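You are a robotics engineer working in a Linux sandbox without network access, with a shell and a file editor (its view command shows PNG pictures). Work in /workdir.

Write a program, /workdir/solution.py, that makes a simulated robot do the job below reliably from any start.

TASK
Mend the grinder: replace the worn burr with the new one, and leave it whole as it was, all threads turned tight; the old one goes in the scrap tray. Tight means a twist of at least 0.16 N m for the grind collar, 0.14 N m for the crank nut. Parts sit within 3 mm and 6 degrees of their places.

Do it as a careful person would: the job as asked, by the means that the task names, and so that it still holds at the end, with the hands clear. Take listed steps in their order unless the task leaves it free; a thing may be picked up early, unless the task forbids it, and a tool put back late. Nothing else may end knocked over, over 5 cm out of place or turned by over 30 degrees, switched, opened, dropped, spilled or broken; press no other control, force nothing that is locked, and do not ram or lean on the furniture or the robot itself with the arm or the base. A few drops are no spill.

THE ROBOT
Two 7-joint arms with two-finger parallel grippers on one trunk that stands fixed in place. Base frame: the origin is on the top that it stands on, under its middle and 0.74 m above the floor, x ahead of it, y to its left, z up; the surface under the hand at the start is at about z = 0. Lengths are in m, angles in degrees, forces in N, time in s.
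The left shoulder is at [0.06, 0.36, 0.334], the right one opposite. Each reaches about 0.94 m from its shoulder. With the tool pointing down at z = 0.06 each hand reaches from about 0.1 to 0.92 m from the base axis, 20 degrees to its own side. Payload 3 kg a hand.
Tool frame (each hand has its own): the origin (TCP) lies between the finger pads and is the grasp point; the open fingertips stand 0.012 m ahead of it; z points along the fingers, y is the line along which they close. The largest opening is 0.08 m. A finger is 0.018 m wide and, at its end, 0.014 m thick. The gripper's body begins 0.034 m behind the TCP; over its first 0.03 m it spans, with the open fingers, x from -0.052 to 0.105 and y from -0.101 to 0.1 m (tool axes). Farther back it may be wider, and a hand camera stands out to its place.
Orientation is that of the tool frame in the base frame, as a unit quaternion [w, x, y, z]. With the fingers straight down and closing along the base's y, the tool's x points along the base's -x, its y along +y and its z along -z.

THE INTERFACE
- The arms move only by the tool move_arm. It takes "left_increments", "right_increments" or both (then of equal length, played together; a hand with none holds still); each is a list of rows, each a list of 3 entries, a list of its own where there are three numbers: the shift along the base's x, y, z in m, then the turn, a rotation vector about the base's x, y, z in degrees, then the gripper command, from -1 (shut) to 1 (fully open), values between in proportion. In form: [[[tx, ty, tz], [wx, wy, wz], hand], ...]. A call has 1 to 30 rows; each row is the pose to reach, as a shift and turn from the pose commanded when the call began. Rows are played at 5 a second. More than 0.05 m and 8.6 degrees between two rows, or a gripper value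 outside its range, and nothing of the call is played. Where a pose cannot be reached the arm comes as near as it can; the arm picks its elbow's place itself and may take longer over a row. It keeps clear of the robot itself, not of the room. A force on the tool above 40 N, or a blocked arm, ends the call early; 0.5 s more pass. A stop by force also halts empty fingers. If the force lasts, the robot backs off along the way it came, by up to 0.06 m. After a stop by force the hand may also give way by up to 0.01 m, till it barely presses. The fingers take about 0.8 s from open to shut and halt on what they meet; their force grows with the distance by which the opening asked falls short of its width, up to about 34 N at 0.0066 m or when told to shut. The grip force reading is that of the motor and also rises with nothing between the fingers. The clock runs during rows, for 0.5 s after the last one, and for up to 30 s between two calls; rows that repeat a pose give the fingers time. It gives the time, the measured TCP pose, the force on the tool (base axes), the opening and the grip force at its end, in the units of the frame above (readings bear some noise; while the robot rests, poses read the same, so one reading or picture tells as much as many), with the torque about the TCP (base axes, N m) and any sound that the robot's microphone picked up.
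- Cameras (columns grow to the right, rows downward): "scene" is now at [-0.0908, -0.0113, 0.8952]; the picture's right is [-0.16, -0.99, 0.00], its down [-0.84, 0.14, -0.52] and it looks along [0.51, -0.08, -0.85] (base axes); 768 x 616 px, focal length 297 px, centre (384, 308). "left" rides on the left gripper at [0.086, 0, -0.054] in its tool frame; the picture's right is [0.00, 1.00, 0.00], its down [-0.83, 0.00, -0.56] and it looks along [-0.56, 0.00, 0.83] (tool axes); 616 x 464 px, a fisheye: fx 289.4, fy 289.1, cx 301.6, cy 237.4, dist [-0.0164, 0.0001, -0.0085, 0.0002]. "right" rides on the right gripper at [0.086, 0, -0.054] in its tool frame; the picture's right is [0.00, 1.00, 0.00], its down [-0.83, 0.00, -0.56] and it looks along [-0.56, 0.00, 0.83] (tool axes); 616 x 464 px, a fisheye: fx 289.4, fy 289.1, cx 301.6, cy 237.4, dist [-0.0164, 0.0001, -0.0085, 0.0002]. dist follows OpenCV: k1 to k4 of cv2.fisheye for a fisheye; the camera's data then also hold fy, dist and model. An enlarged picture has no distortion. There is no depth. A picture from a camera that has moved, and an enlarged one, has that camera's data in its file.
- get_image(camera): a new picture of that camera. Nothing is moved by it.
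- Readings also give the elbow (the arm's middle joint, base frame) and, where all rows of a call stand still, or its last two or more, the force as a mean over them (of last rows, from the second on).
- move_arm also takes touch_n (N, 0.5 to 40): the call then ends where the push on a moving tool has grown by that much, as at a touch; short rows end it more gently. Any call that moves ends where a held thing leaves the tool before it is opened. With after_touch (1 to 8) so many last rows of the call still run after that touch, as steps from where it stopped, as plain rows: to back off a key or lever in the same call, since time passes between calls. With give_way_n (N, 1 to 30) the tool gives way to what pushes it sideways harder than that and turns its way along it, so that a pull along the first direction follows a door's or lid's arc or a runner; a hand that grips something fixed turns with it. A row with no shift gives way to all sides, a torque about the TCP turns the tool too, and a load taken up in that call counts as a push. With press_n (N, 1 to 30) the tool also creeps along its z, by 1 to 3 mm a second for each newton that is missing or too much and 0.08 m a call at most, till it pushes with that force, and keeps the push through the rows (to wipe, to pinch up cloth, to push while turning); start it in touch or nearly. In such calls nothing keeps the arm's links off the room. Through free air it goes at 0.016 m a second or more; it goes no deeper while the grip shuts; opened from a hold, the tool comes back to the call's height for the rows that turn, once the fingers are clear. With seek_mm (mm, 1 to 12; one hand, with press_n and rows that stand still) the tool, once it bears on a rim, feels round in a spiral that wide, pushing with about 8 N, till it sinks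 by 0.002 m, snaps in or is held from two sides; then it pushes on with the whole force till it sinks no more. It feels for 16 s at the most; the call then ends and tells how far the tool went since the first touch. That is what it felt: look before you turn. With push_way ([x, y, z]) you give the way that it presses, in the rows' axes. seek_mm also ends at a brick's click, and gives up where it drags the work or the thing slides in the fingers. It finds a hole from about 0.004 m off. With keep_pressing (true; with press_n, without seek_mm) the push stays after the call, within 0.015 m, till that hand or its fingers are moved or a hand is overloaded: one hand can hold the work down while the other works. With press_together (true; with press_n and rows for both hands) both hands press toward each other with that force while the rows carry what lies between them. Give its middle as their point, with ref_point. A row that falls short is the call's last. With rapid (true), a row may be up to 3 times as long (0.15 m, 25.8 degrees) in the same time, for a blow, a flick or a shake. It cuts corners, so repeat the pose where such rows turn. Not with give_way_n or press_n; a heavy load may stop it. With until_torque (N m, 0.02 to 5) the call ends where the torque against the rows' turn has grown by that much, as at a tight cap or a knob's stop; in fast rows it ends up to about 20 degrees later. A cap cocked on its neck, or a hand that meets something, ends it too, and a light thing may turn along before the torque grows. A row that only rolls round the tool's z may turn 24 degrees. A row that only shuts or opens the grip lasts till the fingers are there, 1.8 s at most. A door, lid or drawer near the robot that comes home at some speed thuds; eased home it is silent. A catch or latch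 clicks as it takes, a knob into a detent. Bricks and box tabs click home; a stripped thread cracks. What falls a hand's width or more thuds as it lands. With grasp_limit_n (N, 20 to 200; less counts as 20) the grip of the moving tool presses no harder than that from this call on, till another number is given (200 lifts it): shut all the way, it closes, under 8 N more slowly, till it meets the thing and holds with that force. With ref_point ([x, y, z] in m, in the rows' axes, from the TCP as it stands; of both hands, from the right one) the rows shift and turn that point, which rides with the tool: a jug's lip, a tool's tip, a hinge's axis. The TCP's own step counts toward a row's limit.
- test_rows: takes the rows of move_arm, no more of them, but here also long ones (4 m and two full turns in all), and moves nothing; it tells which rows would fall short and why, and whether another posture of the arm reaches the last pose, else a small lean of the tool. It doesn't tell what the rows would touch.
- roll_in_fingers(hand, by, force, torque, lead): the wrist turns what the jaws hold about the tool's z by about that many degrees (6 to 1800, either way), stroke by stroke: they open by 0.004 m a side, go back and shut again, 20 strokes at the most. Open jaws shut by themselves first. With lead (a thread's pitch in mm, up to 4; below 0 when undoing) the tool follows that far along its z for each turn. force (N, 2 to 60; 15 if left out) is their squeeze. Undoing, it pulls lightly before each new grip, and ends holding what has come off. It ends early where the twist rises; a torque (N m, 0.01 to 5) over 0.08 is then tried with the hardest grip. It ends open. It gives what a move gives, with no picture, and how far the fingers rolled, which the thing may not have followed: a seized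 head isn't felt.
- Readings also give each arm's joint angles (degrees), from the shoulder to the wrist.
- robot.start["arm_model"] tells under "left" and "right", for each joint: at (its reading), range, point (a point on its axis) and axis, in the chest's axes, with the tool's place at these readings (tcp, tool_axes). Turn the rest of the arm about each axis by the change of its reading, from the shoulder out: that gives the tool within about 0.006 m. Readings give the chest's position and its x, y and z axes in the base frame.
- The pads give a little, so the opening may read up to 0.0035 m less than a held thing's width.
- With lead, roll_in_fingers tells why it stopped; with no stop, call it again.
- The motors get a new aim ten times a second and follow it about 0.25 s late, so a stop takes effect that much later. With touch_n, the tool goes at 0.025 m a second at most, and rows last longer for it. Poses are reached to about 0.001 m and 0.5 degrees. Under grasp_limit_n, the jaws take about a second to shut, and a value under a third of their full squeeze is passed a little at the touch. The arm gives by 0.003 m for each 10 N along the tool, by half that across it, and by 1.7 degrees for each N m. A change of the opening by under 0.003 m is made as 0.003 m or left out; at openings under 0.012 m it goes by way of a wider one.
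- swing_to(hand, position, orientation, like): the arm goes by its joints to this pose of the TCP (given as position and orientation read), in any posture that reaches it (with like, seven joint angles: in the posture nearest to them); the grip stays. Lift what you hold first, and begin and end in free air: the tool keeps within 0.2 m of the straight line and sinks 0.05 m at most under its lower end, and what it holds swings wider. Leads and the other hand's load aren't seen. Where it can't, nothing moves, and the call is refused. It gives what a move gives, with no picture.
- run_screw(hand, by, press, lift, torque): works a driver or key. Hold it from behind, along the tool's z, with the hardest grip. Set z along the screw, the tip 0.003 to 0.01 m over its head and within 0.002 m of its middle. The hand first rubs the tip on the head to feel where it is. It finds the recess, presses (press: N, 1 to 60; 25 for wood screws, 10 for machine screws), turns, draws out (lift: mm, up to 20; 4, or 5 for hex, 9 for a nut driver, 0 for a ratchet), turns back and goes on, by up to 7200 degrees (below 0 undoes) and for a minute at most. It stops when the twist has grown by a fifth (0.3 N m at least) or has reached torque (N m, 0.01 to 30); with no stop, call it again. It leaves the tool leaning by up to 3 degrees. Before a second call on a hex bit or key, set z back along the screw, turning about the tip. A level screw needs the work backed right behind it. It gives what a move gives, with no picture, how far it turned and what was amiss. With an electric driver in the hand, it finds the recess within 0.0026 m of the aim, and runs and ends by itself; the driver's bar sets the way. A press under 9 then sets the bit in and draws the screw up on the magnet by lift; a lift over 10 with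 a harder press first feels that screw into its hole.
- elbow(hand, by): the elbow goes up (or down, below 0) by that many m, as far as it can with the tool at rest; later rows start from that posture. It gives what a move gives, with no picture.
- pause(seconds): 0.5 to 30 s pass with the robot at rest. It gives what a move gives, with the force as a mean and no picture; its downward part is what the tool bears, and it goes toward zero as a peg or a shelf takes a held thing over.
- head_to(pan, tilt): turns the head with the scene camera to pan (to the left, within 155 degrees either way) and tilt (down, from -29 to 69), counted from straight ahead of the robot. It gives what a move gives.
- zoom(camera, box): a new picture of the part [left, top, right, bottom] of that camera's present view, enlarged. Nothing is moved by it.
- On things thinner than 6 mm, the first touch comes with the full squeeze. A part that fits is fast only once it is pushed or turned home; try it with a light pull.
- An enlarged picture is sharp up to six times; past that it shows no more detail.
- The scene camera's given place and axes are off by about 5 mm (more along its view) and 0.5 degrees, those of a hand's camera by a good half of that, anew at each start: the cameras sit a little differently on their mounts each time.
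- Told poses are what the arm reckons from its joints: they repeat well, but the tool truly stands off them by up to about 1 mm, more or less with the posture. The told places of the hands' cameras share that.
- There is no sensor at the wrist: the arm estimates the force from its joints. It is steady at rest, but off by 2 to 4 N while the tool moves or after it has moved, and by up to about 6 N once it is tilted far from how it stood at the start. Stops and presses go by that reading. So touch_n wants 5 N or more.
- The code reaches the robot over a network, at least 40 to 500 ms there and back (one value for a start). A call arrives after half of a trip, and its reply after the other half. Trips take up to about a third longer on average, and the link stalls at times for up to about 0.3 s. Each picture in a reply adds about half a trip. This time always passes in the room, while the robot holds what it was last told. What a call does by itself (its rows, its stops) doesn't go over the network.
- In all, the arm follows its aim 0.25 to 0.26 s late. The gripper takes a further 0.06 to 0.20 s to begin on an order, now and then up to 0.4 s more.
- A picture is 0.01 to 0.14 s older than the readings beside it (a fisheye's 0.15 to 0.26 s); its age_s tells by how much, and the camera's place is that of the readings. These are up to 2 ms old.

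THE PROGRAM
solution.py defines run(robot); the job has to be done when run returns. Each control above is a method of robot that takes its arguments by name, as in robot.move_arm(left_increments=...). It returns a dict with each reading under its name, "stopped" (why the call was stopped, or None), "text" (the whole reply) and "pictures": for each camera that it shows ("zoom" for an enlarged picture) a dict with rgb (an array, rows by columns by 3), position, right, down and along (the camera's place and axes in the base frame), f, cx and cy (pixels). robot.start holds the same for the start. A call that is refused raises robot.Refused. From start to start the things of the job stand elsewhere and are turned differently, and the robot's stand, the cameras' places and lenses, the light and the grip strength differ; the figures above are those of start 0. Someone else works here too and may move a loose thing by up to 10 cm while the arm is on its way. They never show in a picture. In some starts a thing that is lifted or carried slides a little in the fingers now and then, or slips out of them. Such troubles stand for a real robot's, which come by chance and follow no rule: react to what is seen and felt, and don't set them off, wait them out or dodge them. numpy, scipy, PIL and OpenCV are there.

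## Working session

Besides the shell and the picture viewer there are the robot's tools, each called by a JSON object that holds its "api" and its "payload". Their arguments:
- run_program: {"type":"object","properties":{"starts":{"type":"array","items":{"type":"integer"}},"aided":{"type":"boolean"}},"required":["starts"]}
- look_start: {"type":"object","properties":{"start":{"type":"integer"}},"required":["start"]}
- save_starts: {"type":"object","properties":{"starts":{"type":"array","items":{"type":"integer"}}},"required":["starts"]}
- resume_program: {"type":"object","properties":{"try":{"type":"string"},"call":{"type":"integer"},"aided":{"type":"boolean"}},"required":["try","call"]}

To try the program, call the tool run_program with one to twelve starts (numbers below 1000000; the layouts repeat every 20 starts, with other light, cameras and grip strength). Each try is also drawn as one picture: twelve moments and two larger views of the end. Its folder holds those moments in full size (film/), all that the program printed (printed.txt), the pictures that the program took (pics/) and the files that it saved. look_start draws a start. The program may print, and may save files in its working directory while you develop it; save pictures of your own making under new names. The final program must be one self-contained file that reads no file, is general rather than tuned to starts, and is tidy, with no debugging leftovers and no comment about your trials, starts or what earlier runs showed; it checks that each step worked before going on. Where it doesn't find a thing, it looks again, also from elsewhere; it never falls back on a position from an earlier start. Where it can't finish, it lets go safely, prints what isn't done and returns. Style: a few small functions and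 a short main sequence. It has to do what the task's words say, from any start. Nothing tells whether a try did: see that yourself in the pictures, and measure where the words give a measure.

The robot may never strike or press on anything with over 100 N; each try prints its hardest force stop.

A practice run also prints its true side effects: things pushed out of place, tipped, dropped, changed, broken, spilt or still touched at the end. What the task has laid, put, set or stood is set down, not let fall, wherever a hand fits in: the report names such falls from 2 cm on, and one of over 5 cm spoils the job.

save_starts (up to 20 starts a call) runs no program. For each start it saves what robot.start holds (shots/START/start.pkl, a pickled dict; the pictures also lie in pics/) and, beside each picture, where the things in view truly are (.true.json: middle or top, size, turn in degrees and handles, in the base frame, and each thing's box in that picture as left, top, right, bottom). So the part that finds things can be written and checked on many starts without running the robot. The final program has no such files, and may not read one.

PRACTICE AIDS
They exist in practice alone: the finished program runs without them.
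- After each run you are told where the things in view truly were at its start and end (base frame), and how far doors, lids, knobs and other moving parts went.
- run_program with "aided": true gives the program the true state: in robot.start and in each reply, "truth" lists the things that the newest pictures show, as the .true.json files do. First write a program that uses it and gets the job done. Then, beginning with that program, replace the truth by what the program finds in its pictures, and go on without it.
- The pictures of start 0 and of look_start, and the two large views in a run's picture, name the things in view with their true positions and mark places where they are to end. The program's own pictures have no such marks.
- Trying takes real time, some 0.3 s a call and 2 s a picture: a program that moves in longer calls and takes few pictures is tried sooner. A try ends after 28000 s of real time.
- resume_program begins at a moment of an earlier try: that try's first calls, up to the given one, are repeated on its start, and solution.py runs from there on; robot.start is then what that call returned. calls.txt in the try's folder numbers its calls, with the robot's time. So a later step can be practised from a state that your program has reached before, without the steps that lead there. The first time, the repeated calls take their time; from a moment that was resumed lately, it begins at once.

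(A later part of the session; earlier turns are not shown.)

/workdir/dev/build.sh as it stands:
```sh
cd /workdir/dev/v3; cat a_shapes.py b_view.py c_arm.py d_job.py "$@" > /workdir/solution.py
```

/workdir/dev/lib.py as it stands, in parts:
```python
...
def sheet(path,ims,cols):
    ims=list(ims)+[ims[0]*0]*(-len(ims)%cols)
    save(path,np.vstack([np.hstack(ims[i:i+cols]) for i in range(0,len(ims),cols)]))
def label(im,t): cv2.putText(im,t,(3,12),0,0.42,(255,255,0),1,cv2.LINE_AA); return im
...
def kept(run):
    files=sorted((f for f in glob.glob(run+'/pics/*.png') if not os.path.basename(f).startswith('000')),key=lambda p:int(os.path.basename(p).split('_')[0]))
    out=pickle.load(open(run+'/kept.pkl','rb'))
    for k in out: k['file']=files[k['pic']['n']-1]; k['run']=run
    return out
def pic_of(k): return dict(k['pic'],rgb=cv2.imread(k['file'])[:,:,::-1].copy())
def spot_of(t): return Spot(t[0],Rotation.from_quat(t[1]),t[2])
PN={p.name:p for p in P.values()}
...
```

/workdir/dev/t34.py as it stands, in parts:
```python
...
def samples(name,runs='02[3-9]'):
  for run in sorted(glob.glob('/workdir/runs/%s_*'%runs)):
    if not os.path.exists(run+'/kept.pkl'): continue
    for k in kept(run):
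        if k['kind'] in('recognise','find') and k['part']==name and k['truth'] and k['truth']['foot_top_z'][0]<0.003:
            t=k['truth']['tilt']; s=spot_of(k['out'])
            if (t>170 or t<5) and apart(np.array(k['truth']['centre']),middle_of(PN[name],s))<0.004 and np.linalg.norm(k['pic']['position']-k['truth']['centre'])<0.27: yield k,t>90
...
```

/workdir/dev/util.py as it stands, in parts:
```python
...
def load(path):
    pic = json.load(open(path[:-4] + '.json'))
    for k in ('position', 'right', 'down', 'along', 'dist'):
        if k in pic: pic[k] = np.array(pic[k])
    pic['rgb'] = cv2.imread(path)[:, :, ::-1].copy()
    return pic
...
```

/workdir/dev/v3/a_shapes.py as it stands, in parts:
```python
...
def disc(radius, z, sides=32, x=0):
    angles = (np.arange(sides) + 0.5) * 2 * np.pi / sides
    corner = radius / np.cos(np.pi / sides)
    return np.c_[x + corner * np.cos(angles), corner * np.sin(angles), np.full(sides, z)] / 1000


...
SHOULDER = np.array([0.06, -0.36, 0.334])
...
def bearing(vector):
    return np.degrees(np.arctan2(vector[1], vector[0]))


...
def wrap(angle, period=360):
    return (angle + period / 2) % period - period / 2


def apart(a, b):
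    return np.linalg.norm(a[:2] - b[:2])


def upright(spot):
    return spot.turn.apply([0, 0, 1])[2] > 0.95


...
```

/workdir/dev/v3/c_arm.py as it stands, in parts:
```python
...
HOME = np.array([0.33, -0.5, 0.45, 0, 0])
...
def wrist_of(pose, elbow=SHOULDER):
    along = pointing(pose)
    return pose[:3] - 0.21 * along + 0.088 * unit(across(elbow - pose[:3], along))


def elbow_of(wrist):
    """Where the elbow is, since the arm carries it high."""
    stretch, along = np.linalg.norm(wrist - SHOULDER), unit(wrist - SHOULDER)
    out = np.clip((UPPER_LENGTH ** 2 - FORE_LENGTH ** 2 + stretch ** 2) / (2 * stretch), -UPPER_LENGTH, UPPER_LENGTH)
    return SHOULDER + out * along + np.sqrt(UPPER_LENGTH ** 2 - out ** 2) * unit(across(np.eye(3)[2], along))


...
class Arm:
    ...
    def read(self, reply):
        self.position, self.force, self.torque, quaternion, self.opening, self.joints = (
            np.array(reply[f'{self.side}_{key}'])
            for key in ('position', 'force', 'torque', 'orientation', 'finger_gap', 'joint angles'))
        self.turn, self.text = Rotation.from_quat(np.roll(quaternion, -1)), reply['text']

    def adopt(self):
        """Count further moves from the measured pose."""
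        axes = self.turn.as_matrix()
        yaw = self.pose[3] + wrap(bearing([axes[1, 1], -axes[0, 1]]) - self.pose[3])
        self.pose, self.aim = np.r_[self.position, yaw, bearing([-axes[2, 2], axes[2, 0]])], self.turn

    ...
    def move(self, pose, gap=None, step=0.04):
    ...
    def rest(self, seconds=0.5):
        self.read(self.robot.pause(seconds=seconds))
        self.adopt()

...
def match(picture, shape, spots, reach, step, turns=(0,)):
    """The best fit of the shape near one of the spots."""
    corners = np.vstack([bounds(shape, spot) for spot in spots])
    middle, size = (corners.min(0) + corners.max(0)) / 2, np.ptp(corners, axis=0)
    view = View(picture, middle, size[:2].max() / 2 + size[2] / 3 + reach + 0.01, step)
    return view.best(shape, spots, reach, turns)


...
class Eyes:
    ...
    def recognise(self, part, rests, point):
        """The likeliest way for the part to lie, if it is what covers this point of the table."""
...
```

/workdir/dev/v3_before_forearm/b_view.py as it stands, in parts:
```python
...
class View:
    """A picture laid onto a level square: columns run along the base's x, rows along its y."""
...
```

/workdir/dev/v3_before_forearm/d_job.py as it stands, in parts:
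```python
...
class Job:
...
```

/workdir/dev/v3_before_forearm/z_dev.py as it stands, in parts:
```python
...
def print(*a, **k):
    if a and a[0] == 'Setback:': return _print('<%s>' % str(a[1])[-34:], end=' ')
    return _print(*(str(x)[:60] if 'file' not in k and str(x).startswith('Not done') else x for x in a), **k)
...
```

```bash
cd /workdir/dev; cat > t37.py <<'EOF'
from lib import *
D=np.load('t29.npy'); pose,q,E,W=D[:,:5],D[:,5:12],D[:,12:15],D[:,15:18]
u=W-SHOULDER; d=np.linalg.norm(u,axis=1); u/=d[:,None]
v=np.array([0,0,1])-u*u[:,2:]; v/=np.linalg.norm(v,axis=1)[:,None]; l=np.cross(v,u)
sw=np.degrees(np.arctan2(((E-SHOULDER)*l).sum(1),((E-SHOULDER)*v).sum(1)))
b=np.array([bearing(p[:3]-SHOULDER) for p in pose]); roll=wrap(pose[:,3]-b-45)+45
back=-pose[:,4]*np.cos(np.radians(roll))
# onsets of big swivel
big=abs(sw)>35; n=0
for i in np.flatnonzero(big[1:]&~big[:-1])+1:
    j=i
    while j<len(D) and big[j] and (D[j,18:]==D[i,18:]).all(): j+=1
    k=i+np.argmax(abs(sw[i:j]))
    print(D[i,18:].astype(int),'len',j-i,'onset',pose[i],'roll %d back %d d %.2f sw %d'%(roll[i],back[i],d[i],sw[i]),'| max sw %d z %.2f'%(sw[k],pose[k,2]),'q6 %d q7 %d q5 %d'%(q[i,5],q[i,6],q[i,4]))
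EOF
python t37.py | cut -c1-190 | head -70
```

```text
[23 44] len 1 onset [ 0.24 -0.07  0.37 79.76 -0.09] roll 21 back 0 d 0.36 sw 37 | max sw 37 z 0.37 q6 77 q7 -46 q5 27
[23 44] len 3 onset [ 0.37  0.05  0.23 90.29 45.22] roll 37 back -35 d 0.58 sw 35 | max sw 46 z 0.25 q6 93 q7 -45 q5 5
[23 44] len 4 onset [ 0.37  0.05  0.17 90.13 45.21] roll 37 back -35 d 0.57 sw 37 | max sw 44 z 0.37 q6 86 q7 -45 q5 9
[23 44] len 3 onset [  0.53  -0.01   0.37 100.    44.98] roll 63 back -20 d 0.62 sw 36 | max sw 40 z 0.12 q6 93 q7 -68 q5 -6
[23 44] len 3 onset [ 0.54  0.05  0.19 60.27 45.21] roll 20 back -42 d 0.71 sw -37 | max sw -37 z 0.19 q6 124 q7 -6 q5 -42
[23 44] len 2 onset [   0.54    0.15    0.1  -162.89  -15.12] roll 150 back -13 d 0.66 sw -37 | max sw -37 z 0.03 q6 74 q7 -137 q5 -31
[23 44] len 1 onset [  0.18  -0.14   0.08 134.17  -0.02] roll 72 back 0 d 0.21 sw 51 | max sw 51 z 0.08 q6 49 q7 -125 q5 88
[23 44] len 1 onset [   0.18   -0.14    0.03 -160.02  -39.97] roll 137 back -29 d 0.33 sw 36 | max sw 36 z 0.03 q6 71 q7 -198 q5 62
[23 45] len 88 onset [  0.23  -0.14   0.15 -22.46 -10.1 ] roll -73 back 2 d 0.21 sw 51 | max sw 87 z 0.37 q6 47 q7 40 q5 62
[23 45] len 1 onset [  0.43  -0.3    0.02  48.79 -10.  ] roll 40 back 7 d 0.34 sw 35 | max sw 35 z 0.02 q6 36 q7 -114 q5 101
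[23 45] len 4 onset [ 0.43 -0.28  0.37 51.7  -5.91] roll 39 back 4 d 0.38 sw 47 | max sw 50 z 0.37 q6 79 q7 -75 q5 41
[23 45] len 4 onset [ 0.43 -0.28  0.37 51.79 -6.  ] roll 39 back 4 d 0.37 sw 40 | max sw 41 z 0.07 q6 75 q7 -71 q5 36
[23 45] len 1 onset [ 0.43 -0.28  0.37 51.88 -5.8 ] roll 40 back 4 d 0.37 sw 38 | max sw 38 z 0.37 q6 74 q7 -70 q5 35
[23 45] len 2 onset [ 0.45 -0.25  0.37 60.6  44.94] roll 45 back -31 d 0.50 sw 35 | max sw 38 z 0.07 q6 97 q7 -54 q5 -3
[23 46] len 1 onset [ 0.35  0.08  0.22 83.65 45.2 ] roll 27 back -40 d 0.62 sw -36 | max sw -36 z 0.22 q6 112 q7 1 q5 -39
[23 46] len 1 onset [ 0.4   0.03  0.07 69.8  45.27] roll 20 back -42 d 0.61 sw -37 | max sw -37 z 0.07 q6 98 q7 9 q5 -41
[23 46] len 2 onset [ 0.39  0.03  0.07 69.85 45.31] roll 20 back -42 d 0.60 sw -38 | max sw -38 z 0.07 q6 98 q7 10 q5 -41
[23 46] len 3 onset [  0.38  -0.16   0.37 136.64  44.83] roll 104 back 11 d 0.37 sw -40 | max sw -40 z 0.37 q6 103 q7 -50 q5 -67
[23 46] len 5 onset [  0.35  -0.16   0.18 110.27 -25.02] roll 75 back 6 d 0.28 sw -53 | max sw -53 z 0.18 q6 40 q7 -53 q5 -48
[23 46] len 5 onset [ 0.6   0.01  0.18 94.03 50.32] roll 59 back -25 d 0.67 sw 38 | max sw 39 z 0.08 q6 91 q7 -58 q5 -2
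[23 46] len 3 onset [ 0.51  0.02  0.15 59.66 45.16] roll 19 back -42 d 0.66 sw 38 | max sw 40 z 0.37 q6 104 q7 -32 q5 18
[23 46] len 4 onset [ 0.51  0.02  0.37 59.87 44.77] roll 19 back -42 d 0.71 sw 41 | max sw 41 z 0.37 q6 131 q7 -36 q5 13
[23 46] len 1 onset [ 0.36  0.18  0.19 20.   44.78] roll -40 back -33 d 0.68 sw 37 | max sw 37 z 0.19 q6 115 q7 16 q5 51
[23 46] len 4 onset [ 0.3  -0.1   0.37 69.82 19.96] roll 21 back -18 d 0.43 sw -41 | max sw -45 z 0.37 q6 98 q7 9 q5 -29
[23 47] len 20 onset [ 0.21 -0.17  0.22 80.03  5.17] roll 28 back -4 d 0.22 sw 49 | max sw 77 z 0.25 q6 69 q7 -60 q5 43
[23 47] len 1 onset [ 0.14 -0.03  0.37  9.95 19.97] roll -66 back -7 d 0.41 sw 65 | max sw 65 z 0.37 q6 111 q7 15 q5 50
[23 47] len 1 onset [ 0.22 -0.02  0.12 89.75 44.96] roll 24 back -40 d 0.45 sw 37 | max sw 37 z 0.12 q6 78 q7 -38 q5 18
[23 47] len 1 onset [ 0.24  0.1   0.37 39.78 20.2 ] roll -28 back -17 d 0.55 sw 40 | max sw 40 z 0.37 q6 100 q7 0 q5 35
[23 47] len 1 onset [ 0.22 -0.02  0.12 89.78 44.86] roll 25 back -40 d 0.45 sw 35 | max sw 35 z 0.12 q6 77 q7 -38 q5 17
[23 47] len 1 onset [ 0.28 -0.16  0.37 69.93 19.68] roll 28 back -17 d 0.38 sw 37 | max sw 37 z 0.37 q6 90 q7 -47 q5 13
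[23 47] len 1 onset [ 0.44  0.1   0.37 70.19 20.09] roll 19 back -18 d 0.64 sw 38 | max sw 38 z 0.37 q6 100 q7 -37 q5 23
[23 47] len 1 onset [  0.32  -0.25   0.37 120.38  44.91] roll 96 back 5 d 0.29 sw 37 | max sw 37 z 0.37 q6 72 q7 -83 q5 -18
[23 47] len 1 onset [ 0.32 -0.26  0.29 30.14  9.95] roll 8 back -9 d 0.29 sw 37 | max sw 37 z 0.29 q6 76 q7 -33 q5 26
[23 48] len 13 onset [ 0.28 -0.13  0.19 80.2  45.19] roll 34 back -37 d 0.39 sw 38 | max sw 39 z 0.14 q6 78 q7 -44 q5 12
[23 48] len 3 onset [ 0.28 -0.13  0.14 49.95 45.32] roll 4 back -45 d 0.41 sw 35 | max sw 37 z 0.09 q6 83 q7 -29 q5 25
[23 49] len 1 onset [ 0.29 -0.2   0.37 40.19 19.79] roll 5 back -19 d 0.38 sw 44 | max sw 44 z 0.37 q6 98 q7 -35 q5 21
[23 49] len 5 onset [ 0.19 -0.03  0.37 69.71 20.21] roll 1 back -20 d 0.44 sw 54 | max sw 54 z 0.37 q6 100 q7 -37 q5 30
[23 49] len 3 onset [  0.34  -0.16   0.37 -59.86  44.9 ] roll -95 back 4 d 0.37 sw 39 | max sw 45 z 0.37 q6 109 q7 42 q5 60
[23 49] len 5 onset [  0.23  -0.16   0.13 -57.82  44.96] roll -107 back 13 d 0.21 sw 51 | max sw 51 z 0.13 q6 97 q7 20 q5 89
[23 49] len 1 onset [ 0.14  0.05  0.04 19.33 45.1 ] roll -59 back -22 d 0.47 sw 37 | max sw 37 z 0.04 q6 87 q7 1 q5 65
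[23 49] len 1 onset [ 0.29  0.16  0.08 46.15 45.06] roll -19 back -42 d 0.65 sw -36 | max sw -36 z 0.08 q6 96 q7 31 q5 -19
[23 50] len 1 onset [ 0.29 -0.38  0.24 90.24 45.01] roll 95 back 4 d 0.23 sw -35 | max sw -35 z 0.24 q6 100 q7 -28 q5 -57
[23 50] len 10 onset [ 0.22 -0.17  0.07 56.46  0.02] roll 5 back 0 d 0.21 sw 50 | max sw 55 z 0.37 q6 48 q7 -59 q5 91
[23 50] len 1 onset [ 0.28 -0.11  0.27 50.79 -0.03] roll 1 back 0 d 0.30 sw 37 | max sw 37 z 0.27 q6 64 q7 -31 q5 37
[23 50] len 1 onset [ 0.52  0.14  0.07 67.43  4.03] roll 20 back -3 d 0.62 sw -35 | max sw -35 z 0.07 q6 58 q7 3 q5 -45
[23 50] len 5 onset [   0.43    0.31    0.37 -119.87   44.97] roll 178 back 44 d 0.60 sw -46 | max sw 141 z 0.37 q6 35 q7 -134 q5 -78
[23 51] len 2 onset [  0.26  -0.04   0.45 -19.7   -0.41] roll -78 back 0 d 0.44 sw 44 | max sw 44 z 0.45 q6 88 q7 50 q5 28
[24 52] len 1 onset [ 0.37  0.23  0.15 26.71 45.02] roll -35 back -36 d 0.72 sw 165 | max sw 165 z 0.15 q6 118 q7 35 q5 7
[24 52] len 1 onset [ 0.5   0.16  0.23 97.89 44.78] roll 48 back -29 d 0.72 sw -160 | max sw -160 z 0.23 q6 117 q7 -48 q5 -16
[24 55] len 2 onset [  0.28  -0.1    0.45 -19.95  -0.23] roll -70 back 0 d 0.42 sw 45 | max sw 45 z 0.45 q6 90 q7 41 q5 27
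[24 55] len 1 onset [  0.27  -0.1    0.2  -19.39  -0.13] roll -70 back 0 d 0.28 sw 37 | max sw 37 z 0.20 q6 52 q7 36 q5 47
[24 55] len 1 onset [  0.27  -0.1    0.2  -20.58   0.03] roll -71 back 0 d 0.28 sw 37 | max sw 37 z 0.20 q6 53 q7 37 q5 47
[24 55] len 1 onset [  0.27  -0.1    0.2  -20.06  -0.12] roll -71 back 0 d 0.27 sw 36 | max sw 36 z 0.20 q6 52 q7 37 q5 47
[24 55] len 1 onset [  0.27  -0.1    0.2  -20.32  -0.11] roll -71 back 0 d 0.28 sw 36 | max sw 36 z 0.20 q6 52 q7 37 q5 47
[24 55] len 1 onset [  0.27  -0.1    0.2  -19.96  -0.11] roll -71 back 0 d 0.27 sw 36 | max sw 36 z 0.20 q6 52 q7 37 q5 47
[24 55] len 1 onset [  0.27  -0.1    0.2  -20.09  -0.19] roll -71 back 0 d 0.27 sw 36 | max sw 36 z 0.20 q6 51 q7 37 q5 46
[24 55] len 1 onset [  0.27  -0.1    0.2  -20.63  -0.17] roll -71 back 0 d 0.27 sw 36 | max sw 36 z 0.20 q6 51 q7 38 q5 46
[24 55] len 1 onset [  0.27  -0.1    0.2  -20.69  -0.12] roll -71 back 0 d 0.27 sw 35 | max sw 35 z 0.20 q6 51 q7 38 q5 46
[24 55] len 1 onset [  0.27  -0.1    0.2  -20.38  -0.13] roll -71 back 0 d 0.27 sw 35 | max sw 35 z 0.20 q6 51 q7 38 q5 46
[24 58] len 1 onset [  0.32  -0.05   0.2  -19.31   0.3 ] roll -69 back 0 d 0.34 sw 35 | max sw 35 z 0.20 q6 51 q7 35 q5 46
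[24 59] len 1 onset [  0.32  -0.09   0.45 -19.92  -0.03] roll -65 back 0 d 0.44 sw 35 | max sw 35 z 0.45 q6 85 q7 42 q5 23
[24 63] len 2 onset [  0.31  -0.1    0.45 -19.89  -0.15] roll -66 back 0 d 0.43 sw 45 | max sw 45 z 0.45 q6 89 q7 38 q5 27
[25 59] len 1 onset [  0.32  -0.09   0.45 -19.66  -0.11] roll -65 back 0 d 0.44 sw 35 | max sw 35 z 0.45 q6 85 q7 42 q5 23
[25 59] len 1 onset [ 0.13 -0.21  0.37 70.19 44.91] roll 6 back -44 d 0.35 sw 41 | max sw 41 z 0.37 q6 116 q7 -33 q5 6
[25 59] len 1 onset [ 0.14 -0.21  0.24 69.89 44.61] roll 6 back -44 d 0.28 sw 35 | max sw 35 z 0.24 q6 94 q7 -28 q5 16
[25 59] len 1 onset [  0.32  -0.1    0.2  -19.54   0.18] roll -64 back 0 d 0.31 sw 40 | max sw 40 z 0.20 q6 55 q7 28 q5 50
[25 59] len 1 onset [  0.32  -0.1    0.2  -20.57   0.3 ] roll -65 back 0 d 0.31 sw 40 | max sw 40 z 0.20 q6 55 q7 28 q5 50
[25 59] len 1 onset [  0.32  -0.1    0.2  -20.16   0.26] roll -65 back 0 d 0.31 sw 40 | max sw 40 z 0.20 q6 55 q7 28 q5 50
[25 59] len 1 onset [  0.32  -0.1    0.2  -20.09   0.52] roll -65 back 0 d 0.31 sw 39 | max sw 39 z 0.20 q6 54 q7 28 q5 50
[25 59] len 1 onset [  0.32  -0.1    0.2  -19.95   0.2 ] roll -64 back 0 d 0.31 sw 39 | max sw 39 z 0.20 q6 54 q7 28 q5 50
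```

```bash
cd /workdir/dev; python t37.py | grep '^\[26' | awk '{print}' | python3 -c "
import sys,re
for l in sys.stdin:
    m=re.search(r'max sw (-?\d+)',l)
    if abs(int(m.group(1)))>50: print(l[:170].rstrip())"
```

```text
[26 73] len 6 onset [   0.38   -0.05    0.24 -109.69   55.11] roll 206 back 49 d 0.37 sw -44 | max sw -87 z 0.19 q6 0 q7 -74 q5 -163
[26 73] len 8 onset [ 0.32 -0.1   0.11 89.6  44.98] roll 44 back -31 d 0.44 sw -49 | max sw -88 z 0.45 q6 99 q7 10 q5 -58
[26 73] len 5 onset [  0.24  -0.5    0.18 -20.15   9.74] roll 18 back -9 d 0.21 sw -56 | max sw -73 z 0.45 q6 76 q7 23 q5 -55
[26 73] len 3 onset [  0.27  -0.64   0.12 -69.97  45.01] roll -17 back -42 d 0.45 sw 48 | max sw 66 z 0.45 q6 95 q7 -25 q5 44
[26 74] len 6 onset [  0.38  -0.05   0.24 -82.78  54.95] roll -126 back 32 d 0.46 sw -47 | max sw -95 z 0.24 q6 -25 q7 -93 q5 -164
[26 75] len 6 onset [   0.21   -0.6     0.27 -117.21   55.26] roll -59 back -27 d 0.35 sw -44 | max sw -57 z 0.45 q6 82 q7 58 q5 3
[26 75] len 1 onset [ 0.33 -0.5   0.45  0.01 -0.17] roll 27 back 0 d 0.42 sw -96 | max sw -96 z 0.45 q6 116 q7 29 q5 -45
[26 75] len 1 onset [  0.33   0.23   0.07 164.84 -34.98] roll 99 back -6 d 0.60 sw -66 | max sw -66 z 0.07 q6 61 q7 -88 q5 -39
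[26 76] len 1 onset [  0.2   -0.6    0.37 -40.32  19.77] roll 19 back -18 d 0.38 sw -54 | max sw -54 z 0.37 q6 105 q7 21 q5 -30
[26 76] len 14 onset [  0.5    0.23   0.08  93.43 -34.84] roll 40 back 26 d 0.59 sw -50 | max sw -66 z 0.03 q6 20 q7 -22 q5 -51
[26 76] len 17 onset [ 0.33 -0.5   0.45 -0.17 -0.43] roll 27 back 0 d 0.42 sw -95 | max sw -95 z 0.45 q6 116 q7 29 q5 -45
[26 77] len 5 onset [   0.36    0.26    0.12 -175.52  -35.24] roll 120 back -17 d 0.68 sw -54 | max sw -54 z 0.12 q6 82 q7 -113 q5 -24
[26 77] len 6 onset [   0.36    0.27    0.12 -175.94  -34.87] roll 119 back -17 d 0.69 sw -61 | max sw 131 z 0.37 q6 85 q7 -110 q5 -31
[26 78] len 4 onset [  0.37  -0.6    0.14 -98.69 -34.85] roll -60 back 16 d 0.29 sw 57 | max sw 57 z 0.14 q6 24 q7 36 q5 65
[26 78] len 4 onset [   0.33   -0.6     0.08 -120.75  -35.13] roll -79 back 6 d 0.31 sw 61 | max sw 62 z 0.14 q6 31 q7 61 q5 62
[26 78] len 17 onset [ 0.33 -0.5   0.45  0.45  0.08] roll 27 back 0 d 0.41 sw 87 | max sw 87 z 0.45 q6 111 q7 -80 q5 42
[26 78] len 4 onset [  0.55   0.18   0.08 160.13  44.92] roll 112 back 17 d 0.61 sw 52 | max sw 63 z 0.08 q6 33 q7 -98 q5 11
[26 78] len 5 onset [ 0.35 -0.55  0.37  0.02 19.92] roll 33 back -16 d 0.42 sw 47 | max sw 55 z 0.45 q6 90 q7 -58 q5 19
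[26 79] len 28 onset [  0.6   -0.14   0.2  102.48  55.05] roll 79 back -9 d 0.55 sw 52 | max sw 53 z 0.08 q6 65 q7 -74 q5 0
[26 79] len 2 onset [  0.57   0.13   0.14 140.02  45.23] roll 95 back 4 d 0.62 sw 51 | max sw 51 z 0.14 q6 52 q7 -87 q5 8
[26 79] len 15 onset [  0.58   0.1    0.16 -93.6   55.  ] roll 224 back 39 d 0.67 sw -43 | max sw -64 z 0.31 q6 -31 q7 -84 q5 -165
[26 79] len 3 onset [  0.29  -0.48   0.08 -39.64  44.81] roll -12 back -43 d 0.36 sw 48 | max sw 55 z 0.45 q6 84 q7 -32 q5 47
[26 80] len 8 onset [   0.43   -0.31    0.23 -149.73   54.72] roll 202 back 50 d 0.28 sw -52 | max sw -96 z 0.45 q6 6 q7 -97 q5 -151
[26 80] len 2 onset [  0.36  -0.26   0.45 118.9  -35.06] roll 100 back -6 d 0.43 sw 37 | max sw 72 z 0.45 q6 116 q7 -142 q5 44
[26 80] len 1 onset [ 0.33 -0.5   0.45  0.    0.07] roll 27 back 0 d 0.41 sw -68 | max sw -68 z 0.45 q6 101 q7 14 q5 -35
```

```bash
cd /workdir/dev; grep -h ">> swing" ../runs/02[56]_*/log.txt | wc -l; cat > t38.py <<'EOF'
from lib import *
for f in sorted(glob.glob('/workdir/runs/02[56]_*/elbow.npy')):
    e=np.load(f)
    import kin
    for a,b in zip(e,e[1:]):
        if abs(a[3:]-b[3:]).max()>15:
            ta,tb=kin.fk('right',a[3:]),kin.fk('right',b[3:])
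            if np.linalg.norm(ta[0]-HOME[:3])<0.01 and np.linalg.norm(tb[0]-HOME[:3])<0.01 and abs(ta[1]-tb[1]).max()<0.05: print(f[14:25],a,'->',b)
EOF
python t38.py; python - <<'EOF'
import pickle
S=pickle.load(open('/workdir/shots/1/start.pkl','rb')); print(S['arm_model']['right']['range'])
EOF
```

```text
21
026_start73 [ -0.08  -0.63   0.46  53.4  -79.1  -39.8  137.2  -42.8  111.6   25.6 ] -> [ -0.1   -0.28   0.61 -26.   -46.8   -1.1  142.3   -0.7   84.3  -26.3 ]
026_start73 [ -0.11  -0.59   0.5   43.1  -71.2  -38.6  138.4  -37.7  104.3   17.7 ] -> [ -0.1   -0.28   0.61 -26.   -47.    -1.1  142.4   -0.6   84.2  -27.  ]
026_start73 [  0.12  -0.1    0.52 -91.5  -66.4   36.9  138.9   34.1  100.4  -67.9 ] -> [ -0.1   -0.29   0.61 -26.   -46.6   -1.   142.    -0.7   84.7  -26.8 ]
026_start75 [ -0.13  -0.53   0.54  30.6  -62.7  -34.8  139.6  -30.7   97.2    8.7 ] -> [ -0.1   -0.28   0.61 -26.1  -46.7   -0.8  142.1   -0.6   84.6  -26.7 ]
026_start75 [  -0.05   -0.65    0.43 -120.5    83.6   140.4   136.3   -45.3   116.6    29.9 ] -> [ -0.1   -0.28   0.61 -25.9  -47.    -1.   142.3   -0.7   84.5  -26.6 ]
026_start76 [ -0.14  -0.48   0.56  20.5  -57.7  -30.4  140.7  -25.2   92.5    2.1 ] -> [ -0.1   -0.28   0.61 -26.3  -46.9   -0.9  142.2   -0.4   84.5  -26.6 ]
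026_start77 [   0.02   -0.15    0.58  111.5    54.   -153.3   140.7    21.3    90.6   -51.7 ] -> [ -0.1   -0.29   0.61 -26.   -46.4   -1.1  141.8   -0.6   84.9  -26.4 ]
026_start78 [ -0.12  -0.35   0.6   -9.9  -48.2  -12.1  142.    -9.    85.4  -17.3 ] -> [ -0.1   -0.28   0.61 -26.2  -46.9   -0.9  142.1   -0.6   84.6  -26.7 ]
026_start78 [  0.07  -0.11   0.55 -82.5  -60.9   33.6  139.7   29.    96.   -61.3 ] -> [ -0.1   -0.29   0.61 -26.2  -46.6   -1.1  141.8   -0.4   85.1  -26.6 ]
026_start79 [  0.08  -0.11   0.54 -82.9  -61.6   33.9  140.    29.4   95.8  -61.8 ] -> [ -0.1   -0.28   0.61 -26.2  -46.8   -0.7  142.3   -0.8   84.5  -26.6 ]
026_start80 [  -0.05   -0.65    0.43 -119.9    84.1   140.5   136.3   -45.6   117.     30.3 ] -> [ -0.1   -0.28   0.61 -26.2  -47.2   -0.7  142.4   -0.6   84.3  -26.7 ]
026_start80 [   0.14   -0.09    0.51   83.8    69.5  -141.8   138.3    36.7   103.5   -71.  ] -> [ -0.1   -0.29   0.61 -26.1  -46.5   -1.2  141.9   -0.2   84.9  -26.8 ]
026_start80 [  -0.12   -0.57    0.51 -141.5    67.8   142.6   138.8   -35.2   101.6    14.3 ] -> [ -0.1   -0.28   0.61 -26.3  -47.    -0.9  142.2   -0.8   84.6  -26.8 ]
026_start80 [ -0.12  -0.35   0.6   -7.6  -48.3  -13.5  141.6  -10.1   86.3  -15.8 ] -> [ -0.1   -0.28   0.61 -26.   -46.7   -0.9  141.9   -0.8   85.1  -26.4 ]
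[[-164.0, 164.0], [-99.0, 99.0], [-164.0, 164.0], [6.0, 174.0], [-164.0, 164.0], [-33.0, 179.0], [-209.0, 119.0]]
```

```bash
cd /workdir/dev; cat > v3/z_elbow.py <<'EOF'


def run(robot):
    job = Job(robot); arm = job.arm
    left = Arm(robot, 'left'); left.rest(); left.move(HOME * [1, -1, 1, 1, 1])
    def state(tag, r=None):
        r = r or robot.pause(seconds=0.5)
        w = wrist_of(arm.pose, elbow_of(wrist_of(arm.pose)))
        print(tag, r['time'], np.round(r['right_position'], 4), np.round(np.array(r['right_elbow']) - elbow_of(w), 2), np.round(r['right_joint angles']).astype(int).tolist())
    for pose in [0.33, -0.5, 0.45, 0, 0], [0.31, -0.1, 0.45, -20, 0], [0.5, 0.2, 0.35, 93, -30], [0.2, -0.17, 0.35, 80, 5], [0.33, 0.23, 0.35, 165, -35], [0.33, -0.5, 0.45, 0, 0]:
        try: arm.move(np.array(pose, float))
        except Setback as e: print(e)
        state('at')
        try:
            r = robot.elbow(hand='right', by=0.25); arm.read(r); arm.adopt(); state('  up', r)
        except robot.Refused as e: print('refused', e)
    print(r['text'][:300])
EOF
sh build.sh z_elbow.py
```

```text
(no output)
```

{"api": "run_program", "payload": {"starts": [1]}}

```text
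start 1: the program ran to its end; ended at 39 s after 20 calls; force stops 0; side effects: none; picture: runs/027_start1/film.png
truly, at the start (base frame, m): new burr middle [0.223, -0.244, 0.052], turned 174.0 degrees; hopper cover middle [0.37, 0.0, 0.155], turned -90.0 degrees; grinder crank middle [0.37, -0.038, 0.188], turned -90.0 degrees; grind collar middle [0.37, 0.0, 0.101], turned -90.0 degrees; copper hopper middle [0.37, 0.0, 0.131], turned -90.0 degrees; crank nut middle [0.37, 0.0, 0.189], turned -90.0 degrees; mill scrap top [0.441, 0.25, 0.004], turned -62.0 degrees; leaflet middle [0.609, -0.261, 0.133], turned -90.0 degrees; scrap tray middle [0.441, 0.25, 0.018], turned -62.0 degrees
truly, at the end (base frame, m): new burr middle [0.223, -0.244, 0.052], turned 174.0 degrees; hopper cover middle [0.37, 0.0, 0.155], turned -90.0 degrees; grinder crank middle [0.37, -0.038, 0.188], turned -90.0 degrees; grind collar middle [0.37, 0.0, 0.101], turned -90.0 degrees; copper hopper middle [0.37, 0.0, 0.131], turned -90.0 degrees; crank nut middle [0.37, 0.0, 0.189], turned -90.0 degrees; mill scrap top [0.441, 0.25, 0.004], turned -62.0 degrees
at 8.1 [ 0.3311 -0.5     0.4506] [-0.03 -0.08 -0.01] [-6, -49, -15, 142, -11, 86, -15]
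  up 9.2 [ 0.331  -0.4999  0.4505] [-0.02 -0.04 -0.  ] [-16, -47, -8, 142, -6, 85, -21]
at 13.2 [ 0.3097 -0.0995  0.4495] [-0.11  0.17 -0.05] [-9, -50, 38, 134, 28, 90, 37]
  up 14.8 [ 0.3106 -0.0998  0.4496] [-0.05  0.05 -0.01] [24, -38, 17, 135, 10, 82, 56]
at 20.4 [0.4985 0.1995 0.3501] [ 0.02 -0.02 -0.  ] [30, 19, 21, 100, 20, 42, -57]
  up 21.3 [0.4984 0.1995 0.3502] [ 0.02 -0.02 -0.  ] [30, 19, 21, 100, 20, 42, -57]
at 25.5 [ 0.2003 -0.17    0.3494] [-0.08  0.07 -0.01] [34, -61, 17, 161, 12, 83, -40]
  up 26.6 [ 0.2002 -0.1698  0.3495] [-0.06  0.05 -0.01] [40, -60, 13, 162, 8, 83, -36]
at 30.8 [0.3301 0.2298 0.3503] [-0. -0.  0.] [54, 24, 2, 85, 32, 84, -116]
  up 31.7 [0.3301 0.2298 0.3503] [-0. -0. -0.] [54, 24, 2, 85, 32, 84, -116]
at 38.1 [ 0.3295 -0.4995  0.4499] [-0.03 -0.06 -0.01] [-11, -48, -11, 142, -8, 85, -18]
  up 39.0 [ 0.3295 -0.4995  0.4499] [-0.03 -0.06 -0.01] [-11, -48, -11, 142, -8, 85, -18]
time: 39.0
left_position: [0.3295, 0.4998, 0.4497]
left_orientation: [-0.001, -0.001, 1.0, 0.001]
left_force: [-0.7, -0.8, -0.3]
left_torque: [0.22, -0.06, -0.03]
left_finger_gap: 0.0801
left_finger_force: 0.0
left_joint angles: [-7.1, -48.7, -13.8, 141.9, -10.4, 86.0, -15.6]
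left_elbow: [-0.125, 0.
```

```bash
cd /workdir
cd dev; cat > t39.py <<'EOF'
from t34 import *
from multiprocessing import Pool
class E(Eyes):
    def __init__(s,p): s.p=p
    def picture(s,c,h): return s.p
def one(a):
    k,inv=a; p=pic_of(k); part=PN[k['part']]; c=np.array(k['truth']['centre'])*[1,1,0]
    ang=np.degrees(np.arctan2(apart(p['position'],c),p['position'][2]-0.01)); d=np.linalg.norm(p['position']-c)
    s=[E(p).recognise(part,[r],c).score for r in ((0,0),(180,0))]
    return inv,ang,d,s[0],s[1],int(k['run'][-2:])
if __name__=='__main__':
  for name in sys.argv[1:]:
    S=[x for x in samples(name,'02[3-9]') if x[0]['kind']=='recognise']
    with Pool(2) as pool: R=np.array(pool.map(one,S))
    print(name,len(R))
    for inv in 0,1:
        for a in range(0,60,10):
            k=(R[:,0]==inv)&(R[:,1]>=a)&(R[:,1]<a+10)
            if k.sum(): print('  inv' if inv else '  up ',a,k.sum(),'d %.2f'%R[k,2].mean(),'up/inv',np.percentile(R[k,3]/R[k,4],[0,50,100]),'best',np.percentile(R[k,3:5].max(1),[0,50]))
EOF
python t39.py 'crank nut' 'grinding ring' 'grind collar' 'hopper cover' 'copper hopper'
```

```text
crank nut 51
  up  0 39 d 0.19 up/inv [1.39 1.53 1.9 ] best [0.76 0.92]
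  up  10 3 d 0.16 up/inv [1.64 1.7  1.82] best [0.79 0.82]
  up  20 1 d 0.16 up/inv [1.73 1.73 1.73] best [0.78 0.78]
  up  30 7 d 0.15 up/inv [1.62 1.78 1.99] best [0.79 0.86]
  inv 0 1 d 0.16 up/inv [1.22 1.22 1.22] best [0.84 0.84]
grinding ring 43
  up  0 29 d 0.20 up/inv [1.3  1.37 1.54] best [0.66 0.92]
  up  20 5 d 0.17 up/inv [1.14 1.26 1.32] best [0.74 0.83]
  up  30 1 d 0.16 up/inv [1.31 1.31 1.31] best [0.92 0.92]
  inv 0 7 d 0.20 up/inv [0.81 0.88 0.88] best [0.82 0.85]
  inv 20 1 d 0.17 up/inv [0.9 0.9 0.9] best [0.76 0.76]
grind collar 30
  up  0 20 d 0.20 up/inv [1.69 1.8  1.89] best [0.66 0.78]
  up  10 1 d 0.18 up/inv [1.79 1.79 1.79] best [0.74 0.74]
  up  20 2 d 0.17 up/inv [1.58 1.59 1.61] best [0.72 0.74]
  inv 0 6 d 0.21 up/inv [0.7  0.71 0.81] best [0.61 0.67]
  inv 20 1 d 0.17 up/inv [0.73 0.73 0.73] best [0.72 0.72]
hopper cover 26
  up  0 18 d 0.17 up/inv [1.83 2.19 2.51] best [0.86 0.92]
  up  20 2 d 0.16 up/inv [2.49 2.51 2.53] best [0.82 0.85]
  inv 0 5 d 0.20 up/inv [0.74 0.77 0.9 ] best [0.75 0.85]
  inv 30 1 d 0.16 up/inv [0.74 0.74 0.74] best [0.76 0.76]
copper hopper 0Traceback (most recent call last):
  File "/workdir/dev/t39.py", line 18, in <module>
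    k=(R[:,0]==inv)&(R[:,1]>=a)&(R[:,1]<a+10)
       ~^^^^^
IndexError: too many indices for array: array is 1-dimensional, but 2 were indexed
```

```bash
cd /workdir/dev; cat > t40.py <<'EOF'
from t39 import *
ims=[]
for run in sorted(glob.glob('/workdir/runs/02[3-9]_*')):
    if not os.path.exists(run+'/kept.pkl'): continue
    for k in kept(run):
        if k['kind'] in ('recognise','find') and k['part']=='crank nut' and k['truth'] and k['truth']['tilt']>150:
            c=np.array(k['truth']['centre']); s=spot_of(k['out'])
            if apart(c,s.place)>0.03: continue
            r=one((k,1)); print(run[-11:],k['call'],k['kind'],k['truth']['tilt'],k['truth']['foot_top_z'],'ang %.0f d %.2f up %.2f inv %.2f'%r[1:5],'off %.4f'%apart(c,s.place))
            v=View(pic_of(k),c,0.022,0.044/240); ims.append(label(np.uint8(255*(np.clip(v.rgb,0,255)/255)**0.6)[:240,:240].copy(),'%s ang %.0f'%(run[-2:],r[1])))
sheet('out.png',ims[:12],4)
EOF
python t40.py
```

```text
023_start45 155 recognise 180 [0.0, 0.016] ang 29 d 0.51 up 0.67 inv 0.55 off 0.0009
023_start47 106 recognise 180 [0.0, 0.016] ang 14 d 0.46 up 0.82 inv 0.72 off 0.0014
023_start47 117 find 180 [0.0, 0.016] ang 5 d 0.32 up 0.92 inv 0.77 off 0.0019
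023_start47 149 find 180 [0.0, 0.016] ang 9 d 0.16 up 0.75 inv 0.65 off 0.0003
026_start73 237 recognise 177 [0.004, 0.022] ang 9 d 0.16 up 0.87 inv 0.77 off 0.0004
026_start73 245 recognise 177 [0.004, 0.022] ang 5 d 0.19 up 0.83 inv 0.77 off 0.0010
026_start73 253 recognise 177 [0.004, 0.022] ang 5 d 0.24 up 0.88 inv 0.80 off 0.0002
026_start73 261 recognise 177 [0.004, 0.022] ang 32 d 0.15 up 0.72 inv 0.68 off 0.0019
026_start73 271 recognise 177 [0.004, 0.022] ang 5 d 0.20 up 0.81 inv 0.78 off 0.0009
026_start73 273 find 177 [0.004, 0.022] ang 5 d 0.20 up 0.77 inv 0.75 off 0.0007
026_start73 299 find 180 [0.0, 0.016] ang 9 d 0.16 up 0.87 inv 0.78 off 0.0008
026_start76 296 recognise 180 [0.0, 0.016] ang 9 d 0.16 up 0.84 inv 0.69 off 0.0002
026_start76 298 find 180 [0.0, 0.016] ang 9 d 0.16 up 0.85 inv 0.67 off 0.0002
026_start76 323 find 180 [0.0, 0.016] ang 9 d 0.16 up 0.74 inv 0.66 off 0.0014
```

View /workdir/dev/out.png

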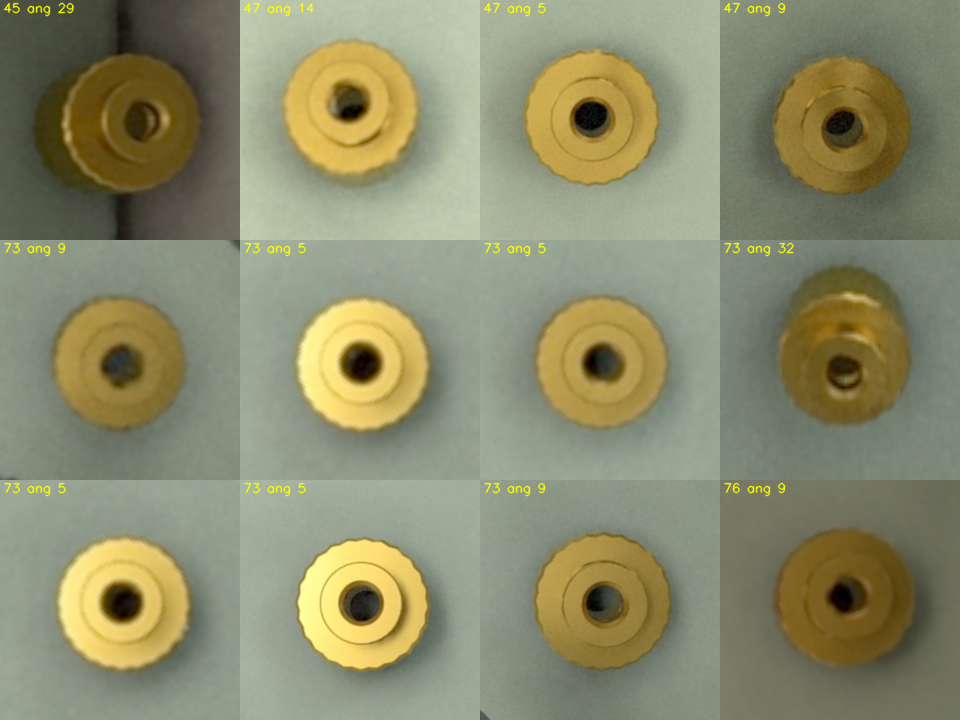

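```bash
cd /workdir/dev; cat > t41.py <<'EOF'
from t39 import *
S=[]
for run in sorted(glob.glob('/workdir/runs/02[3-9]_*')):
    if not os.path.exists(run+'/kept.pkl'): continue
    for k in kept(run):
        if k['kind'] in ('recognise','find') and k['part']=='crank nut' and k['truth'] and (k['truth']['tilt']>150 or k['truth']['tilt']<5):
            c=np.array(k['truth']['centre']); s=spot_of(k['out'])
            if apart(c,s.place)<0.004 and upright(s) and np.linalg.norm(k['pic']['position']-c)<0.33: S.append(k)
def two(k):
    s=spot_of(k['out']); p=pic_of(k)
    return [k['truth']['tilt']>90,k['kind']=='find',s.score]+[match(p,[disc(r,15.5)],[s],0.001,st).score for st in (0.00015,0.0002,0.0003) for r in (7.2,)]
with Pool(2) as pool: R=np.array(pool.map(two,S))
for inv in 0,1:
  for f in 0,1:
    k=(R[:,0]==inv)&(R[:,1]==f); print('inv',inv,'find',f,k.sum()); print(np.percentile(R[k,2:],[0,5,50,95,100],axis=0).T)
EOF
python t41.py
```

```text
inv 0 find 0 50
[[ 0.77  0.79  0.9   1.01  1.05]
 [-0.02 -0.01  0.01  0.08  0.17]
 [-0.02 -0.01  0.01  0.08  0.2 ]
 [-0.02 -0.02  0.01  0.1   0.21]]
inv 0 find 1 49
[[ 0.54  0.55  0.62  0.71  0.76]
 [-0.02 -0.    0.02  0.06  0.11]
 [-0.01 -0.01  0.01  0.07  0.12]
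 [-0.01 -0.01  0.01  0.08  0.13]]
inv 1 find 0 6
[[0.73 0.75 0.83 0.87 0.87]
 [0.18 0.22 0.44 0.59 0.6 ]
 [0.18 0.22 0.43 0.59 0.59]
 [0.18 0.21 0.37 0.53 0.54]]
inv 1 find 1 6
[[0.48 0.51 0.68 0.77 0.79]
 [0.4  0.4  0.52 0.79 0.84]
 [0.39 0.4  0.48 0.7  0.75]
 [0.35 0.35 0.39 0.61 0.66]]
```

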